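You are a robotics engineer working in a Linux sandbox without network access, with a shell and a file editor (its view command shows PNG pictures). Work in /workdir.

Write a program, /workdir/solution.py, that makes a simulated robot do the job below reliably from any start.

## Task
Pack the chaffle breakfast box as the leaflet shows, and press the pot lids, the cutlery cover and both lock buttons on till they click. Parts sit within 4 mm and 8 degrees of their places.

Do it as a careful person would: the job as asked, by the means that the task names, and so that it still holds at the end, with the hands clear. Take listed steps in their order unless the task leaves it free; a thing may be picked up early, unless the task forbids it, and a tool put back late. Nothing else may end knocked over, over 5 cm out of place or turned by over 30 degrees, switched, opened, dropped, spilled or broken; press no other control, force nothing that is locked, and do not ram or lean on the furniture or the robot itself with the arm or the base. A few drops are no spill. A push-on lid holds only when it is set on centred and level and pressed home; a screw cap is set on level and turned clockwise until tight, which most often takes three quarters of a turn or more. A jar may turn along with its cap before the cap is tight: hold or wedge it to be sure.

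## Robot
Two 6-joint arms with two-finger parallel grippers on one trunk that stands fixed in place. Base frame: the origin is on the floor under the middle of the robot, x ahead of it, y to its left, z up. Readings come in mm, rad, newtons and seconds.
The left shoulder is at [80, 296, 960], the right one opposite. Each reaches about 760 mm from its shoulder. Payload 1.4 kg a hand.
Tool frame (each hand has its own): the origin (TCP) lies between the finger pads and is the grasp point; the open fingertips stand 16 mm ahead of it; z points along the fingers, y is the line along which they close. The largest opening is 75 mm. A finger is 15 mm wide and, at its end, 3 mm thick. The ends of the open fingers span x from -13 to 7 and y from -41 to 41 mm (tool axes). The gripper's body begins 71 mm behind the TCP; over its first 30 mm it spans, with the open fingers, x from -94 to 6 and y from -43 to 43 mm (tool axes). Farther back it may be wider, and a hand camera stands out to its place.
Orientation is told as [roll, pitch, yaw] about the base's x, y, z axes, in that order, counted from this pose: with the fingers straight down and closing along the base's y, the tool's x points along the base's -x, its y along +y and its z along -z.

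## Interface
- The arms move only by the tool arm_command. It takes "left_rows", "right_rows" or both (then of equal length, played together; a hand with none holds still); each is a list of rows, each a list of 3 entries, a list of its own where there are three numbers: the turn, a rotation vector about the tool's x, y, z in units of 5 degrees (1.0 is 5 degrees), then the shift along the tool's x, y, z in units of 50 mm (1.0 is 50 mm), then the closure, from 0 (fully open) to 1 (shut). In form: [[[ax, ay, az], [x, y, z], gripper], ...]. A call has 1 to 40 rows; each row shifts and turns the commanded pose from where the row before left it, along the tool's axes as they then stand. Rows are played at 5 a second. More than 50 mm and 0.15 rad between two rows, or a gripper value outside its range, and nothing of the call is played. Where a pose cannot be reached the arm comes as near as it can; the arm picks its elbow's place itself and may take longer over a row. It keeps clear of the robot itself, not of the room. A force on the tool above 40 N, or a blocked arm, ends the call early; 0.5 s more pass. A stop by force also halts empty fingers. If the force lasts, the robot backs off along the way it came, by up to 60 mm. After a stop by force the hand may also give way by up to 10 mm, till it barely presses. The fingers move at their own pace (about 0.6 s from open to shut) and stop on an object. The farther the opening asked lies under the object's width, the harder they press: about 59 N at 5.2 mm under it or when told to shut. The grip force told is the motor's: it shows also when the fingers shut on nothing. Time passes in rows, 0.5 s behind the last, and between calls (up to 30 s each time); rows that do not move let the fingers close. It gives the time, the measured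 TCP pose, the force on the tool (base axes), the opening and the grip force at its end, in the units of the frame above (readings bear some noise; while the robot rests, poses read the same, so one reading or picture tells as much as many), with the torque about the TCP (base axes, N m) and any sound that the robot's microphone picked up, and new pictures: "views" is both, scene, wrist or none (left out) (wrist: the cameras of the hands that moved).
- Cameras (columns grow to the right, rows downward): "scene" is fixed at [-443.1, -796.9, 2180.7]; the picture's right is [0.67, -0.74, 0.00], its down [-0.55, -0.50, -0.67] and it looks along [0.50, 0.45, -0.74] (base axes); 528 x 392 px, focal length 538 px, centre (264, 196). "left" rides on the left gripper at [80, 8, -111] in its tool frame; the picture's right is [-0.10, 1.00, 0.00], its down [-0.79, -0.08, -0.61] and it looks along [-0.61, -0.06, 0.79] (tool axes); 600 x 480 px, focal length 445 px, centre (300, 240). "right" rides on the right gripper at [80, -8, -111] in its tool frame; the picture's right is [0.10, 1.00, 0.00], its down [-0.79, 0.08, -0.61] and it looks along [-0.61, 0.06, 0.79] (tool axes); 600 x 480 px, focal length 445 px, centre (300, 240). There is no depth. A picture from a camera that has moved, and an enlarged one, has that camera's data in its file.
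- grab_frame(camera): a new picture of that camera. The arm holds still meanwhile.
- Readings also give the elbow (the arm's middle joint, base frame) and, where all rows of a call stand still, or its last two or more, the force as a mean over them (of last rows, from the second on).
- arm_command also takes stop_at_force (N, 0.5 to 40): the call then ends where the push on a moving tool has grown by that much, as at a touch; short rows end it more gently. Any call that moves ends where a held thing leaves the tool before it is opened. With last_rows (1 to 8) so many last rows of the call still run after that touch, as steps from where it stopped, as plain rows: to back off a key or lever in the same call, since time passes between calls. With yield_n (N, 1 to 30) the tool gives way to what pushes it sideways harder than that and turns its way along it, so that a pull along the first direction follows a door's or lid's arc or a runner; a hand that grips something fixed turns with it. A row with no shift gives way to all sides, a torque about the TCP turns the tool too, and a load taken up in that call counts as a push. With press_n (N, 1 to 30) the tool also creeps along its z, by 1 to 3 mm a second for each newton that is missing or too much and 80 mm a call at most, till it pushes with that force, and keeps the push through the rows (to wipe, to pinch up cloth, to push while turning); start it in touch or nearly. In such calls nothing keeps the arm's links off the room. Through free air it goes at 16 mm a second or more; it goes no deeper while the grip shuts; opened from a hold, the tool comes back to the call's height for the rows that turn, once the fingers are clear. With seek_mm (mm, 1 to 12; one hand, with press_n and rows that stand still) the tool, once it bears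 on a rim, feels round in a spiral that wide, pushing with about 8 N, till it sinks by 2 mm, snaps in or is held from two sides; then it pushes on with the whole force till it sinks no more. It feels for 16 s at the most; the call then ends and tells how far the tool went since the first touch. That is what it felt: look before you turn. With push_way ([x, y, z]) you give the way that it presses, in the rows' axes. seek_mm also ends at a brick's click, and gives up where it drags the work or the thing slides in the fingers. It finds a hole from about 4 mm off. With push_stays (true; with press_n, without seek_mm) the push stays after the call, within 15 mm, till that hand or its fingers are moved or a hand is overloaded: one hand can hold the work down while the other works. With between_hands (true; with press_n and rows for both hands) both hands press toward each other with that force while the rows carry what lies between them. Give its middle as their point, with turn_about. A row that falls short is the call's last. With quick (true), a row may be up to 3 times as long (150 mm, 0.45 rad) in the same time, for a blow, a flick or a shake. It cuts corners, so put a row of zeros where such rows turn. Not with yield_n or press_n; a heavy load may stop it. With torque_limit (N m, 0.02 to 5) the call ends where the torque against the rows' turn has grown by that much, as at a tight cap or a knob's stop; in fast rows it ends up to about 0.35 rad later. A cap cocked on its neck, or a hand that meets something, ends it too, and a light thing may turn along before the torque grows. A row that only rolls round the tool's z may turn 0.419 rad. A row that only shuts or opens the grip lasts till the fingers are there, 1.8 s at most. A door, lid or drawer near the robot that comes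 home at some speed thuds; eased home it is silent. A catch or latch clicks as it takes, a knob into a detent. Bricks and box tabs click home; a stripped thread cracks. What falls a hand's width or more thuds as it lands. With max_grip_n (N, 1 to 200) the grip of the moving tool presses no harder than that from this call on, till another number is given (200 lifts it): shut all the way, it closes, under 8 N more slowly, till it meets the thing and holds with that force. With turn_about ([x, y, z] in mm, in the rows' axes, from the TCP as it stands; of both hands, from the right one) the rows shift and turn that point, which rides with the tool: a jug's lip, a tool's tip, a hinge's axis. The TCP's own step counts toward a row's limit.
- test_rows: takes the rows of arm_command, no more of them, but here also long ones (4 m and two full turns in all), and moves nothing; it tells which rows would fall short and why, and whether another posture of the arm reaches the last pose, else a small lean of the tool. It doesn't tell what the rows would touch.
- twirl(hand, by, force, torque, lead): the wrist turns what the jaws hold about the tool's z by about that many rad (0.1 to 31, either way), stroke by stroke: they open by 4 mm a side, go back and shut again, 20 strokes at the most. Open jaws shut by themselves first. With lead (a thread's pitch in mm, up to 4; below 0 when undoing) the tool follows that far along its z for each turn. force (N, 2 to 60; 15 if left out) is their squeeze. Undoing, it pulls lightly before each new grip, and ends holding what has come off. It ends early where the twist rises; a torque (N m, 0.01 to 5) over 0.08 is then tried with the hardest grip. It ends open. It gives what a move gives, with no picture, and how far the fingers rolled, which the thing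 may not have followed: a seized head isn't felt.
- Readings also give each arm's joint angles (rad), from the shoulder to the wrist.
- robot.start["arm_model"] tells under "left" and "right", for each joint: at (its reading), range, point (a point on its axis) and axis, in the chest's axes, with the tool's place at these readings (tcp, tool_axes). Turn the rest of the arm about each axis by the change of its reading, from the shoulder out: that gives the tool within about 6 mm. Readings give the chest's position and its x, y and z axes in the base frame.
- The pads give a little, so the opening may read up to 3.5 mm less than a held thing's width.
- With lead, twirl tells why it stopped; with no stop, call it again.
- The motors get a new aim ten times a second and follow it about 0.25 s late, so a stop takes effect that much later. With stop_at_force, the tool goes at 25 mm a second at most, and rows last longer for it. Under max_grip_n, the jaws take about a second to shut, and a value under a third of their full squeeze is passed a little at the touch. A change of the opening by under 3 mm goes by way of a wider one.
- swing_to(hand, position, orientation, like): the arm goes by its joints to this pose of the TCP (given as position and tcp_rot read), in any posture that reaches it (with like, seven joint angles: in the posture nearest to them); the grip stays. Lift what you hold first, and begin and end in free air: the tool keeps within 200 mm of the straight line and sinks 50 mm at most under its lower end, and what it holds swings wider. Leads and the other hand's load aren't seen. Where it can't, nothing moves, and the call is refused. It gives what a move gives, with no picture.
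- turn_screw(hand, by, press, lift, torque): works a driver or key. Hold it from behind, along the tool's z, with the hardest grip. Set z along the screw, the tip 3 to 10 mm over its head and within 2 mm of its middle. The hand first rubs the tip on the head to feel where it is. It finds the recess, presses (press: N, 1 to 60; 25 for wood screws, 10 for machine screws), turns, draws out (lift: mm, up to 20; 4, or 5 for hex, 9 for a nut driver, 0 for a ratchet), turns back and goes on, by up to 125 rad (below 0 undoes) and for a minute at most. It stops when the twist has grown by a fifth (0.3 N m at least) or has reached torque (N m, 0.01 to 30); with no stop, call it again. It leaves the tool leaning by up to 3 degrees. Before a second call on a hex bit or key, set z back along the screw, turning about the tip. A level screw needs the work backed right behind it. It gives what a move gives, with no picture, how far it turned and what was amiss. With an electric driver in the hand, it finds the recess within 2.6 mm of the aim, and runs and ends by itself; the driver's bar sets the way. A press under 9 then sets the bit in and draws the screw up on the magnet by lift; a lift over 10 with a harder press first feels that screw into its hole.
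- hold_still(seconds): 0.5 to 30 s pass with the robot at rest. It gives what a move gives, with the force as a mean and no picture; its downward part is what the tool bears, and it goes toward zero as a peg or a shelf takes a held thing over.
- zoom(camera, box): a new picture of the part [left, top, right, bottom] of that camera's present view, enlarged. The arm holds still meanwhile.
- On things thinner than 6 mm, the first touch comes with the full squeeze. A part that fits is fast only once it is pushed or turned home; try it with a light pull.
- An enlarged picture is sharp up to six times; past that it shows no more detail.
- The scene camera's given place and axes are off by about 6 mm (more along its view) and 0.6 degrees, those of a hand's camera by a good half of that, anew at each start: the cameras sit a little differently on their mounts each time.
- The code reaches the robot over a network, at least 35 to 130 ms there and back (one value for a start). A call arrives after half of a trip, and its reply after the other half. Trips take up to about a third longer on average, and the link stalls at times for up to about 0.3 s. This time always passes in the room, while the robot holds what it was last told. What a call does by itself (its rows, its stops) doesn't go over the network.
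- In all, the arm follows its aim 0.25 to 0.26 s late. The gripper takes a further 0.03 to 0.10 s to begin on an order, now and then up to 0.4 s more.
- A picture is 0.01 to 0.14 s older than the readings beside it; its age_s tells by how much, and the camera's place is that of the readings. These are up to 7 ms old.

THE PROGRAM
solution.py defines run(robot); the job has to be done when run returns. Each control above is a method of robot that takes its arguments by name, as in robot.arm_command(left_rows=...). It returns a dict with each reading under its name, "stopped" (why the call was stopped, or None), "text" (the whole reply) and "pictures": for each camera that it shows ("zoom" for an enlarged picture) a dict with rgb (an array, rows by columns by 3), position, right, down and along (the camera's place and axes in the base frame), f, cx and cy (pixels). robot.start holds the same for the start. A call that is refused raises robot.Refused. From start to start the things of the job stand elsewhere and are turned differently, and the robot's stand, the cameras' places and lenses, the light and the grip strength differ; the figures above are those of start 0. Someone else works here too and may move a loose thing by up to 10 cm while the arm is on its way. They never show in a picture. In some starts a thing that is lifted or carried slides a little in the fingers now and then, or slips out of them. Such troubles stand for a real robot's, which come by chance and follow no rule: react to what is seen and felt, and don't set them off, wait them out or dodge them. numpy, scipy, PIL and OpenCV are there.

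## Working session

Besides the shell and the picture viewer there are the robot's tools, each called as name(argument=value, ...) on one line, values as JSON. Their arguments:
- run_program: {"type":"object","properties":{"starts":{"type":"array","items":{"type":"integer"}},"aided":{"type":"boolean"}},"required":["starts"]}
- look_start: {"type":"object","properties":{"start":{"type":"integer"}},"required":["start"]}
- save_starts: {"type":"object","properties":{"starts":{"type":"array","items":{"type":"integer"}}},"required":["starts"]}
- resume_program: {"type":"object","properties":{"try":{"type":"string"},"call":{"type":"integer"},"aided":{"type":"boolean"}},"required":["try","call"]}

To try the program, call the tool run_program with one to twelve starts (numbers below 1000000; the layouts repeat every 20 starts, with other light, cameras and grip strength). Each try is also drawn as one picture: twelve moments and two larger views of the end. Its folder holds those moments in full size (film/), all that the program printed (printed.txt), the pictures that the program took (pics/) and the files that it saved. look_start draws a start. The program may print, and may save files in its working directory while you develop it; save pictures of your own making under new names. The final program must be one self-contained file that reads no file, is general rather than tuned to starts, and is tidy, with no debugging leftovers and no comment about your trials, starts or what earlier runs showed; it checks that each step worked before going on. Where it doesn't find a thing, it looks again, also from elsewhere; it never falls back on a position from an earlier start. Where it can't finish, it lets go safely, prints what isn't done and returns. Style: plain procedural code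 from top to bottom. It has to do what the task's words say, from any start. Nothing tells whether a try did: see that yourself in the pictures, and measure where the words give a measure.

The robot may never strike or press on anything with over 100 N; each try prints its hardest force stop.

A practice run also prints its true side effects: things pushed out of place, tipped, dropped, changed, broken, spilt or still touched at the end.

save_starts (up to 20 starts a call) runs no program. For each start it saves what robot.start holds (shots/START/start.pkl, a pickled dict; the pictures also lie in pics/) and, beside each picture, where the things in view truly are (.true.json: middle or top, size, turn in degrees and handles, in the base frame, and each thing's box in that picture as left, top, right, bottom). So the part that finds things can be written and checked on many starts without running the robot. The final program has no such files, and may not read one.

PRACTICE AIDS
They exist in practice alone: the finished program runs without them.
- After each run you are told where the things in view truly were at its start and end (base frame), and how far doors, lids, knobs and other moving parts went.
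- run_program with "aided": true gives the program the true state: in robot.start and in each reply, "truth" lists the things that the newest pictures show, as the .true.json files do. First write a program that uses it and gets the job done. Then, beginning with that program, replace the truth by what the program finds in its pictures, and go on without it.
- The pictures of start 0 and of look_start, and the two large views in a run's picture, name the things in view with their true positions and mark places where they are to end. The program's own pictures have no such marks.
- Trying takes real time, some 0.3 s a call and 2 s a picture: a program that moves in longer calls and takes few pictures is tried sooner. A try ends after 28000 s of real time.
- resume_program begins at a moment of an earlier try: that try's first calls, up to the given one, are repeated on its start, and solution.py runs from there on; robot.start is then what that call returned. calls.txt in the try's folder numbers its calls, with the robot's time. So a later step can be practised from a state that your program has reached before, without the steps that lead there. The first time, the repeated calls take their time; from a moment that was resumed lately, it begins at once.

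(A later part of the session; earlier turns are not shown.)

```bash
cd /workdir && ls -la . src dev runs && wc -l src/*.py
```

```text
.:
total 40
drwxr-xr-x  8 agent agent 4096 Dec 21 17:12 .
drwxr-xr-x 22 root  root  4096 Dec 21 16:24 ..
drwxr-xr-x  3 agent agent 4096 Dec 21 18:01 dev
drwxr-xr-x  2 agent agent 4096 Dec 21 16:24 pics
drwxr-xr-x 34 agent agent 4096 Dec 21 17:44 runs
drwxr-xr-x 22 agent agent 4096 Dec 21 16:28 shots
-rw-r--r--  1 agent agent 2193 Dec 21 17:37 solution.py
drwxr-xr-x  2 agent agent 4096 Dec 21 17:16 src
drwxr-xr-x  3 agent agent 4096 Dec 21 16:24 start0

dev:
total 371732
drwxr-xr-x 3 agent agent      4096 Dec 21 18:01 .
drwxr-xr-x 8 agent agent      4096 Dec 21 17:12 ..
drwxr-xr-x 2 agent agent      4096 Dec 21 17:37 __pycache__
-rw-r--r-- 1 agent agent       152 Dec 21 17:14 build.py
-rw-r--r-- 1 agent agent       894 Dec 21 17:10 col0.py
-rw-r--r-- 1 agent agent       958 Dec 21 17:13 col1.py
-rw-r--r-- 1 agent agent     48285 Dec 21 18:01 core.py
-rw-r--r-- 1 agent agent      1748 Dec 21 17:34 drv_survey.py
-rw-r--r-- 1 agent agent      1301 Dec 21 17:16 fake.py
-rw-r--r-- 1 agent agent      3534 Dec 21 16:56 geo.py
-rw-r--r-- 1 agent agent      3093 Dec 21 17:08 geo2.py
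-rw-r--r-- 1 agent agent      8267 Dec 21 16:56 geo3.pkl
-rw-r--r-- 1 agent agent       731 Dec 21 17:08 geo3.py
-rw-r--r-- 1 agent agent 190161154 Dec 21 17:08 geo3b.pkl
-rw-r--r-- 1 agent agent 190162242 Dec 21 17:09 geo3c.pkl
-rw-r--r-- 1 agent agent      2324 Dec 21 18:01 gf.py
-rw-r--r-- 1 agent agent      4311 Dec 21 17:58 gf1.py
-rw-r--r-- 1 agent agent      4394 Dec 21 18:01 gf2.py
-rw-r--r-- 1 agent agent      2638 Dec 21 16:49 ident0.py
-rw-r--r-- 1 agent agent      2308 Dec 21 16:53 ident1.py
-rw-r--r-- 1 agent agent      5713 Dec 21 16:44 k.py
-rw-r--r-- 1 agent agent      1088 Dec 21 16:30 kin0.py
-rw-r--r-- 1 agent agent       987 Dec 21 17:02 lag.py
-rw-r--r-- 1 agent agent      1033 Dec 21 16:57 lay.py
-rw-r--r-- 1 agent agent       957 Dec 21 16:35 mont.py
-rw-r--r-- 1 agent agent      3875 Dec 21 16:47 sfm.py
-rw-r--r-- 1 agent agent     25786 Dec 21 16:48 sfm1.pkl
-rw-r--r-- 1 agent agent     21226 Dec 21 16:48 sfm3.pkl
-rw-r--r-- 1 agent agent     19018 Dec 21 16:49 sfm4.pkl
-rw-r--r-- 1 agent agent     19210 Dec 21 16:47 sfm7.pkl
-rw-r--r-- 1 agent agent     17074 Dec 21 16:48 sfm8.pkl
-rw-r--r-- 1 agent agent       569 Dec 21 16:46 t1.py
-rw-r--r-- 1 agent agent      1953 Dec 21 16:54 t2.py
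-rw-r--r-- 1 agent agent       727 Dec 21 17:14 t3.py
-rw-r--r-- 1 agent agent       418 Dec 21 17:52 t4.py
-rw-r--r-- 1 agent agent      2844 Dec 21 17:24 t5.py
-rw-r--r-- 1 agent agent      1044 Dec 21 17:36 t6.py
-rw-r--r-- 1 agent agent      1461 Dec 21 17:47 t7.py
-rw-r--r-- 1 agent agent      2675 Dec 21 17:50 t8.py
-rw-r--r-- 1 agent agent      3024 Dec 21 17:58 u.py
-rw-r--r-- 1 agent agent      5036 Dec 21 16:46 v0.py

runs:
total 136
drwxr-xr-x 34 agent agent 4096 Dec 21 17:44 .
drwxr-xr-x  8 agent agent 4096 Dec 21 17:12 ..
drwxr-xr-x  4 agent agent 4096 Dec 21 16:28 002_start0
drwxr-xr-x  4 agent agent 4096 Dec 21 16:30 003_start3
drwxr-xr-x  4 agent agent 4096 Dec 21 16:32 004_start3
drwxr-xr-x  4 agent agent 4096 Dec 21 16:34 005_start16
drwxr-xr-x  4 agent agent 4096 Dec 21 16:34 005_start3
drwxr-xr-x  4 agent agent 4096 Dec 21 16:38 006_start3
drwxr-xr-x  4 agent agent 4096 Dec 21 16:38 006_start4
drwxr-xr-x  4 agent agent 4096 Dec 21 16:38 006_start5
drwxr-xr-x  4 agent agent 4096 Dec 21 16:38 006_start6
drwxr-xr-x  4 agent agent 4096 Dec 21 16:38 006_start7
drwxr-xr-x  4 agent agent 4096 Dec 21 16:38 006_start8
drwxr-xr-x  4 agent agent 4096 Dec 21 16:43 007_start1
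drwxr-xr-x  4 agent agent 4096 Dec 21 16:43 007_start3
drwxr-xr-x  4 agent agent 4096 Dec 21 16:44 007_start4
drwxr-xr-x  4 agent agent 4096 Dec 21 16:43 007_start7
drwxr-xr-x  4 agent agent 4096 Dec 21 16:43 007_start8
drwxr-xr-x  4 agent agent 4096 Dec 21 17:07 008_start1
drwxr-xr-x  4 agent agent 4096 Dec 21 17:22 009_start17
drwxr-xr-x  4 agent agent 4096 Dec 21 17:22 009_start3
drwxr-xr-x  4 agent agent 4096 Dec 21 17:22 009_start9
drwxr-xr-x  4 agent agent 4096 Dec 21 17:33 010_start3
drwxr-xr-x  4 agent agent 4096 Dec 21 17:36 011_start3
drwxr-xr-x  4 agent agent 4096 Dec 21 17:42 012_start3
drwxr-xr-x  4 agent agent 4096 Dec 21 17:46 013_start0
drwxr-xr-x  4 agent agent 4096 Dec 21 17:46 013_start1
drwxr-xr-x  4 agent agent 4096 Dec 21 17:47 013_start10
drwxr-xr-x  4 agent agent 4096 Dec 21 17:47 013_start2
drwxr-xr-x  4 agent agent 4096 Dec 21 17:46 013_start4
drwxr-xr-x  4 agent agent 4096 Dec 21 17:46 013_start5
drwxr-xr-x  4 agent agent 4096 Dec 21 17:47 013_start6
drwxr-xr-x  4 agent agent 4096 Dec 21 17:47 013_start7
drwxr-xr-x  4 agent agent 4096 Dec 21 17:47 013_start8

src:
total 68
drwxr-xr-x 2 agent agent  4096 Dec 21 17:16 .
drwxr-xr-x 8 agent agent  4096 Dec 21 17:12 ..
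-rw-r--r-- 1 agent agent  4239 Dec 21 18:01 a_geometry.py
-rw-r--r-- 1 agent agent  3259 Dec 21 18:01 b_models.py
-rw-r--r-- 1 agent agent  9746 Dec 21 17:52 c_arm.py
-rw-r--r-- 1 agent agent  8019 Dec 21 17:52 d_space.py
-rw-r--r-- 1 agent agent 16544 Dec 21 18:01 e_vision.py
-rw-r--r-- 1 agent agent  6479 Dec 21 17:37 f_looking.py
  139 src/a_geometry.py
   56 src/b_models.py
  216 src/c_arm.py
  186 src/d_space.py
  321 src/e_vision.py
  137 src/f_looking.py
 1055 total
```

```bash
cd /workdir && cat src/a_geometry.py src/b_models.py src/c_arm.py
```

```text
"""Packs the chaffle breakfast box.

Lengths are in mm and poses are 4 x 4 matrices in the base frame. The box serves to calibrate
both arms. Parts are found by colour and tracked by their outlines; every pick and every
placing is planned against a height map of the table and checked in new pictures.
"""
import itertools

import cv2
import numpy as np
from scipy.spatial import ConvexHull
from scipy.spatial.transform import Rotation

DEG = np.pi / 180
RANDOM = np.random.default_rng(0)


class Setback(Exception):
    """A step did not work and has to be tried anew."""


# ---------------------------------------------------------------- poses

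def shift(x=0., y=0., z=0.):
    p = np.stack(np.broadcast_arrays(x, y, z), -1)
    M = np.tile(np.eye(4), p.shape[:-1] + (1, 1))
    M[..., :3, 3] = p
    return M


def about(axis, angle):
    i, j = (axis + 1) % 3, (axis + 2) % 3
    M = np.tile(np.eye(4), np.shape(angle) + (1, 1))
    M[..., i, i] = M[..., j, j] = np.cos(angle)
    M[..., j, i] = np.sin(angle)
    M[..., i, j] = -M[..., j, i]
    return M


def screw(v):
    """The pose for a shift v[:3] and a rotation vector v[3:]."""
    v = np.array(v, float)
    M = shift(v[..., 0], v[..., 1], v[..., 2])
    M[..., :3, :3] = Rotation.from_rotvec(v[..., 3:]).as_matrix()
    return M


def unscrew(M):
    return np.concatenate([M[..., :3, 3], Rotation.from_matrix(M[..., :3, :3]).as_rotvec()], -1)


def inverse(M):
    out = M.copy()
    out[..., :3, :3] = np.swapaxes(M[..., :3, :3], -1, -2)
    out[..., :3, 3:] = -out[..., :3, :3] @ M[..., :3, 3:]
    return out


def apply(M, points):
    return np.asarray(points, float) @ np.swapaxes(M[..., :3, :3], -1, -2) + M[..., None, :3, 3]


def adjoint(M):
    R = M[:3, :3]
    return np.block([[R, np.cross(M[:3, 3], R.T).T], [np.zeros((3, 3)), R]])


def norm(v):
    return np.linalg.norm(v, axis=-1)


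def unit(v):
    return v / (norm(v)[..., None] + 1e-12)


def heading(M):
    return np.arctan2(M[..., 1, 0], M[..., 0, 0])


def weights(*sigmas):
    """The information matrix for three shifts (mm) and three turns (degrees)."""
    return np.diag(1 / (np.array(sigmas) * [1, 1, 1, DEG, DEG, DEG]) ** 2)


# ---------------------------------------------------------------- convex shapes

def block(x0, x1, y0, y1, z0, z1):
    return np.array(list(itertools.product((x0, x1), (y0, y1), (z0, z1))), float)


def disc(r, heights, x=0., y=0., n=32):
    a = np.arange(n) * 2 * np.pi / n
    return np.vstack([np.c_[x + r * np.cos(a), y + r * np.sin(a), np.full(n, z)] for z in heights])


def rounded(corners, r):
    """A convex body grown by a radius."""
    points = (corners[:, None] + 1.04 * r * unit(directions(-1, 0, 1))).reshape(-1, 3)
    return points[ConvexHull(points).vertices]


def directions(*steps):
    return np.array([d for d in itertools.product(steps, repeat=3) if any(d)], float)


def panel(x0, x1, y0, y1, z):
    return block(x0, x1, y0, y1, z, z)[::2]


def solid(corners, grow=0.):
    """The bounding planes and the corners of a convex body."""
    planes = np.unique(np.round(ConvexHull(corners).equations, 4), axis=0)
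    return planes - [0, 0, 0, grow], corners


def moved(M, solids):
    back = inverse(M)
    return [(planes @ back, apply(M, corners)) for planes, corners in solids]


def hidden(points, eye, solids):
    """Which points the solids hide from the eye."""
    if not len(points):
        return np.zeros(0, bool)
    length = norm(eye - points)
    rays = (eye - points) / length[:, None]
    ends = np.c_[np.vstack([points.min(0), points.max(0), eye])]
    low, high = ends.min(0) - 12, ends.max(0) + 12
    near = [planes for planes, corners in solids if (corners.max(0) > low).all() and (corners.min(0) < high).all()]
    if not near:
        return np.zeros(len(points), bool)
    starts = np.cumsum([0] + [len(p) for p in near[:-1]])
    planes = np.vstack(near)
    slope = planes[:, :3] @ rays.T
    t = -(planes[:, :3] @ points.T + planes[:, 3:]) / np.where(abs(slope) < 1e-9, 1e-9, slope)
    enter = np.maximum.reduceat(np.where(slope <= -1e-9, t, 0.6), starts)
    leave = np.minimum.reduceat(np.where(slope > -1e-9, t, length), starts)
    return (np.minimum(leave, length) > np.maximum(enter, 0.6)).any(0)


# ---------------------------------------------------------------- what the parts look like

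# Hue (degrees) and strength are measured from the table's own colour; brightness is on a log scale.
COLOURS = {      # hue from, to; strength from, to; brightness from
    'table': (-360, 720, -1, 0.085, 3.9), 'white': (5, 110, 0.115, 0.45, 4.5), 'green': (85, 135, 0.4, 9, 0),
    'teal': (150, 190, 0.3, 9, 0), 'blue': (190, 235, 0.3, 9, 0), 'pale blue': (180, 250, 0.09, 0.4, 4.3),
    'yellow': (66, 90, 0.9, 9, 0), 'orange': (42, 66, 1.1, 9, 0), 'golden': (48, 68, 0.8, 1.4, 0),
    'brown': (22, 44, 0.5, 1.15, 0), 'red': (-8, 20, 0.6, 9, 0)}


def kind(colour, pieces, lines=(), **more):
    """A part of convex pieces that stands on its origin; lines are further edges to be seen on it."""
    hull = np.vstack(pieces)
    size = np.ptp(hull, axis=0)
    few = hull[np.unique((hull @ (directions(-3, -1, 0, 1, 3) / size).T).argmax(0))]
    cloud = np.vstack([few] + [(few + np.roll(few, k, 0)) / 2 for k in (1, 3)])
    return {'colour': colour, 'solids': [solid(corners, -0.3) for corners in pieces], 'hull': few, 'cloud': cloud,
            'outlines': [(corners, colour) for corners in pieces] + [(corners, None) for corners in lines],
            'size': size, 'middle': (hull.min(0) + hull.max(0)) / 2, **more}


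def tub(a, b, r, heights):
    return np.vstack([disc(r, heights, n=12) + [x, y, 0] for x in (a - r, r - a) for y in (b - r, r - b)])


def slot(x, y, length, gap, thick, top):
    """Two ribs with chamfered tops, running along x."""
    section = [(gap / 2, 3), (gap / 2 + thick, 3), (gap / 2 + thick, top), (gap / 2 + thick - 0.4, top), (gap / 2, top - 3.7)]
    return [np.array([(x + e * length / 2, y + s * v, z) for e in (1, -1) for v, z in section]) for s in (1, -1)]


FLOOR, RIM = 3., 61.3
CHAFFLE_ROWS, SAUSAGE_ROWS, RINGS, PINS = (26, -2, -30, -58), (-28, -62), (29.6, 81.7), (-123.6, 123.6)


def box_kind():
    a, b, wall = 111.5, 83., 2.5
    ribs = [rib for y in CHAFFLE_ROWS for rib in slot(-55.3, y, 50.3, 15.5, 2.4, 18)]
    ribs += [rib for y in SAUSAGE_ROWS for rib in slot(55.6, y, 40, 22.1, 2.4, 12)]
    for s, y in ((-1, 48), (1, -5)):
        ribs += slot(s * 17.2, y, 17.6, 4, 2.9, 18) + slot(s * (a - wall - 3.2), y, 6.4, 4, 2.9, 55.2)
        ribs += [rib[:, [1, 0, 2]] for rib in slot(s * (b - wall - 3.2), 0, 6.4, 4, 2.9, 55.2)]
    tabs = [rounded(block(s * (a - 1), s * 133.4, -12.8, 12.8, 54.5, RIM - 1.1), 1) for s in (1, -1)]
    pins = [np.vstack([disc(3, (RIM, 74), x, n=12), disc(1.6, (77,), x, n=12)]) for x in PINS]
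    rings = [disc(23.3, (2.4, 10), x, 38.5) for x in RINGS]
    walls = [block(-a + 2, a - 2, s * (b - wall), s * (b - 0.2), 0.5, RIM - 0.5) for s in (1, -1)]
    walls += [block(s * (a - wall), s * (a - 0.2), -b + 2, b - 2, 0.5, RIM - 0.5) for s in (1, -1)]
    outlines = [(tub(a, b, 7, (0, RIM)), 'white'), (tub(a - wall, b - wall, 4, (RIM - 0.5,)), None)]
    outlines += list(zip(rings + tabs, ('orange', 'pale blue', 'white', 'white'))) + [(c, None) for c in pins + ribs]
    return kind('white', walls + ribs + tabs + pins + [block(-a + 2, a - 2, -b + 2, b - 2, 0.5, 1.8)],
                outlines=outlines, hull=block(-a, a, -b, b, 0, RIM))


KINDS = {'box': box_kind()}


# ---------------------------------------------------------------- the arms

SIDE = {'left': 1, 'right': -1}
OTHER = {'left': 'right', 'right': 'left'}
LOW = np.array([-2.583, -1.536, 0.42, -1.536, 0.25, -2.059])
HIGH = np.array([3.019, 2.059, 3.054, 1.536, 2.89, 2.059])
STICTION = np.array([0.12, 0.4, 0.3, 0.3, 0.25, 0.2]) * DEG
BACKLASH = np.array([0.12, 0.05, 0.05, 0.05, 0.05, 0.05]) * DEG
STIFFNESS = np.array([80, 80, 80, 30, 10, 10]) * 1e3
FULL_OPENING = 75.
FINGERTIP = 16.
FINGER = np.array([[16, -6, 5, 2.5], [-10, -30, 5.5, 6.5], [-20, -39, 6, 10], [-52, -68, 6, 23.5],
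                   [-71, -94, 6, 24]])       # z, least x, greatest x, thickness
ARMS = {}
WORLD = {}


def shoulder(hand):
    return np.array([60, 300 * SIDE[hand], 960]) + ARMS[hand]['errors'][30:]


def links(hand, q):
    """The frames of the six joints and of the tool."""
    s, q = SIDE[hand], np.moveaxis(np.asarray(q, float), -1, 0)
    steps = [shift(*shoulder(hand)) @ about(2, -s * q[0]), shift(20) @ about(1, q[1]),
             shift(z=264) @ about(1, q[2] - np.pi / 2), shift(245, 0, 60) @ about(1, q[3] - np.pi / 2),
             shift(z=-74) @ about(0, s * (q[4] - np.pi / 2)), about(2, s * q[5]),
             shift(-44, 0, -166.3) @ about(1, np.pi)]
    return list(itertools.accumulate(steps, np.matmul))


def joint_screws(hand, frames):
    """How each joint moves the tool, as six columns of screws in the base frame."""
    s = SIDE[hand]
    axes = np.array([F[:3, k] * sign for F, k, sign in zip(frames, (2, 1, 1, 1, 0, 2), (-s, 1, 1, 1, s, s))])
    return np.c_[np.cross([F[:3, 3] for F in frames[:6]], axes), axes].T


def solve_joints(hand, tool):
    """The joint angles for a tool pose; not a number where it is out of reach."""
    s = SIDE[hand]
    wrist = apply(tool, [[-44, 0, -166.3]])[..., 0, :] - shoulder(hand)
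    swing = np.arctan2(wrist[..., 1], wrist[..., 0])
    M = about(2, -swing) @ tool @ about(1, np.pi)
    pitch = np.arctan2(M[..., 0, 2], M[..., 2, 2])
    out, up = norm(wrist[..., :2]) - 20 + 74 * np.sin(pitch), wrist[..., 2] + 74 * np.cos(pitch)
    upper, fore = 264, np.hypot(245, 60)
    with np.errstate(invalid='ignore'):
        bend = np.arccos((out ** 2 + up ** 2 - upper ** 2 - fore ** 2) / (2 * upper * fore))
    lift = np.arctan2(out, up) - np.arctan2(fore * np.sin(bend), upper + fore * np.cos(bend))
    elbow = bend + np.arctan2(60, 245)
    return np.stack([-s * swing, lift, elbow, pitch - lift - elbow + np.pi,
                     np.pi / 2 - s * np.arcsin(np.clip(M[..., 1, 2], -1, 1)),
                     s * np.arctan2(M[..., 1, 0], M[..., 1, 1])], -1)


def error_terms(hand, q, slack):
    """What a joint's true angle differs by from its reading: offset, sag, backlash, side of the load."""
    F = links(hand, q)
    p = [M[:3, 3] for M in F]
    centres = np.array([p[0], (p[1] + p[2]) / 2, (p[2] + p[3]) / 2, 0.3 * p[3] + 0.7 * p[4], p[4],
                        apply(F[6], [[-44, 0, -90]])[0]])
    force = np.outer([0, 1.47, 0.98, 0.47, 0.4, 0.55], [0, 0, -9.81e-3])
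    load = np.cumsum(np.c_[force, np.cross(centres, force)][::-1], 0)[::-1]
    torque = (load * joint_screws(hand, F).T).sum(1)
    return np.hstack([np.diag(v) for v in (np.ones(6), torque, slack, np.tanh(torque / 0.05))])


def true_joints(hand, q=None):
    arm = ARMS[hand]
    q = arm['q'] if q is None else q
    return q + error_terms(hand, q, arm['slack']) @ arm['errors'][6:30]


def read_joints(hand, true):
    """What the joints read when they truly stand at these angles."""
    return true + (true - ARMS[hand]['errors'][6:12]) - true_joints(hand, true - ARMS[hand]['errors'][6:12])


def tool_pose(hand):
    return links(hand, true_joints(hand))[6]


def joint_room(hand, q):
    """How far true joint angles are from the nearest limit; below zero where they cannot be had."""
    read = q - ARMS[hand]['errors'][6:12]
    room = np.minimum(read - LOW, HIGH - read).min(-1)
    return np.nan_to_num(np.minimum(room, q[..., 2] - LOW[2]), nan=-1.)


def nominal_mount(hand):
    s = SIDE[hand]
    along = unit(np.array([-0.6064, -0.0591 * s, 0.793]))
    down = unit(np.cross(along, [-0.097 * s, 0.9953, 0]))
    M = shift(80.4, 7.8 * s, -111)
    M[:3, :3] = np.c_[np.cross(down, along), down, along]
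    return M


def mount(hand):
    return nominal_mount(hand) @ screw(ARMS[hand]['errors'][:6])


def finger_corners(side, rows):
    return np.array([(x, side * y, z) for z, x0, x1, thick in rows for x in (x0, x1) for y in (0, thick)])


FINGER_SOLIDS = {s: [solid(finger_corners(s, rows), 1.5) for rows in (FINGER[:3], FINGER[2:])] for s in (1, -1)}
BODY = [block(-94, 6, -62, 62, -101, -62), block(-74, -14, -30, 30, -200, -101)]
CAMERA = [block(74, 102, -22, 22, -134, -106), block(-14, 76, -6, 6, -130, -112)]
BODY_SOLIDS = [solid(corners, 4) for corners in BODY]
CAMERA_SOLIDS = [solid(corners, 4) for corners in CAMERA]
LINK_SOLIDS = {1: solid(block(-35, 35, -35, 35, -30, 294)), 2: solid(block(-30, 275, -35, 35, -20, 90)),
               3: solid(block(-35, 35, -35, 35, -100, 30))}


def arm_solids(hand, frames, opening, camera=True):
    parts = BODY_SOLIDS + (CAMERA_SOLIDS if camera else [])
    for s in (1, -1):
        parts = parts + moved(shift(y=s * opening / 2), FINGER_SOLIDS[s])
    return moved(frames[6], parts) + [moved(frames[k], [body])[0] for k, body in LINK_SOLIDS.items() if camera]


def read(reply):
    """Takes over the readings of a reply."""
    for hand, arm in ARMS.items():
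        if hand + '_position' in reply:
            M = shift(*(reply[hand + '_position'] + arm['errors'][30:]))
            M[:3, :3] = Rotation.from_euler('xyz', reply[hand + '_tcp_rot']).as_matrix()
            q = solve_joints(hand, M @ about(1, np.pi))
            if not q[2] > 0.6:
                q = np.delete(reply[hand + '_joint angles'], 2)
            arm['slack'] = np.clip(arm['slack'] + (q - arm.get('q', q)) / BACKLASH, -1, 1)
            arm.update(q=q, opening=reply[hand + '_opening'], force=np.array(reply[hand + '_wrist_force']))
    return reply


def resync(hand):
    """Sets the commanded pose to the one that is read, so that it is known again."""
    arm, robot = ARMS[hand], WORLD['robot']
    arm['aim'] = arm['q'].copy()
    M = links(hand, arm['aim'])[6] @ about(1, np.pi)
    try:
        read(robot.swing_to(hand=hand, position=(M[:3, 3] - arm['errors'][30:]).tolist(),
                            orientation=Rotation.from_matrix(M[:3, :3]).as_euler('xyz').tolist()))
    except robot.Refused:
        pass


def send(hand, path=(), rest=0, **options):
    """Plays commanded joint angles, one set a row, and then some rows at rest."""
    arm = ARMS[hand]
    path = [arm['aim']] + list(path)
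    path = np.array(path + [path[-1]] * rest)
    tools = links(hand, path)[6]
    steps = unscrew(inverse(tools[:-1]) @ tools[1:])
    rows = [[(v[3:] / (5 * DEG)).round(6).tolist(), (v[:3] / 50).round(6).tolist(), arm['closure']] for v in steps]
    for first in range(0, len(rows), 40):
        reply = read(WORLD['robot'].arm_command(**{hand + '_rows': rows[first:first + 40]}, **options))
        arm['aim'] = path[min(first + 40, len(rows))]
        WORLD['heard'] += reply['text'].lower().count('click')
        if reply['stopped'] or 'out of reach' in reply['text']:
            resync(hand)
            raise Setback(f'the {hand} arm stopped: {reply["stopped"] or "out of reach"}')
    return reply


def in_rows(hand, corners, pace):
    """Cuts a path through joint angles into rows, at a share of the greatest speed."""
    dense = np.vstack([np.linspace(a, b, 25)[1:] for a, b in zip(corners, corners[1:])])
    dense = np.vstack([corners[0], dense])
    tools = links(hand, dense)[6]
    steps = unscrew(inverse(tools[:-1]) @ tools[1:])
    cost = np.max([norm(steps[:, :3]) / 48, norm(steps[:, 3:]) / 0.143, abs(np.diff(dense, axis=0)).max(1) / 0.25], 0)
    done = np.r_[0, np.cumsum(cost + 1e-9)] / pace
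    marks = np.linspace(0, done[-1], int(done[-1]) + 2)[1:]
    return np.array([np.interp(marks, done, column) for column in dense.T]).T


def grip(hand, opening, force=200):
    ARMS[hand]['closure'] = float(np.clip(1 - opening / FULL_OPENING, 0, 1))
    send(hand, rest=1, max_grip_n=force)


def straight(hand, start, goal, pieces=6):
    """True joint angles along the straight way between two tool poses."""
    step = unscrew(inverse(start) @ goal)
    return solve_joints(hand, start @ screw(np.linspace(0, 1, pieces + 1)[:, None] * step))


def slide(hand, goal, speed=60., rest=0):
    """Moves the tool straight to a pose (speed in mm/s), with each joint led by its friction."""
    arm = ARMS[hand]
    way = straight(hand, tool_pose(hand), goal)
    if joint_room(hand, way[1:]).min() < -0.03:
        raise Setback(f'the {hand} arm cannot go straight there')
    way = way + np.linspace(arm['q'] - way[0], read_joints(hand, way[-1]) - way[-1], len(way))
    rows = in_rows(hand, way, min(speed / 240, 0.8))
    lead = STICTION * np.tanh(np.diff(rows, axis=0, prepend=way[:1]) / (0.15 * DEG))
    rows = np.clip(rows + lead + arm['sag'], LOW - [0, 0, 0.06, 0, 0, 0], HIGH)
    send(hand, np.vstack([in_rows(hand, [arm['aim'], rows[0]], 1.), rows[1:]]), rest)
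    return lead[-1]


def settle(hand, goal, tolerance=0.7, tries=5, speed=60., point=(0, 0, 0)):
    """Slides to a pose and repeats it until a point that rides with the tool reads there."""
    arm = ARMS[hand]
    for _ in range(tries):
        lead = slide(hand, goal, speed)
        arm['sag'] = np.clip(0.6 * arm['sag'] + 0.4 * (arm['aim'] - lead - arm['q']), -0.6 * DEG, 0.6 * DEG)
        miss = (apply(tool_pose(hand), [point]) - apply(goal, [point]))[0]
        if norm(miss * [1, 1, 0.6]) < tolerance:
            break
    return miss
```

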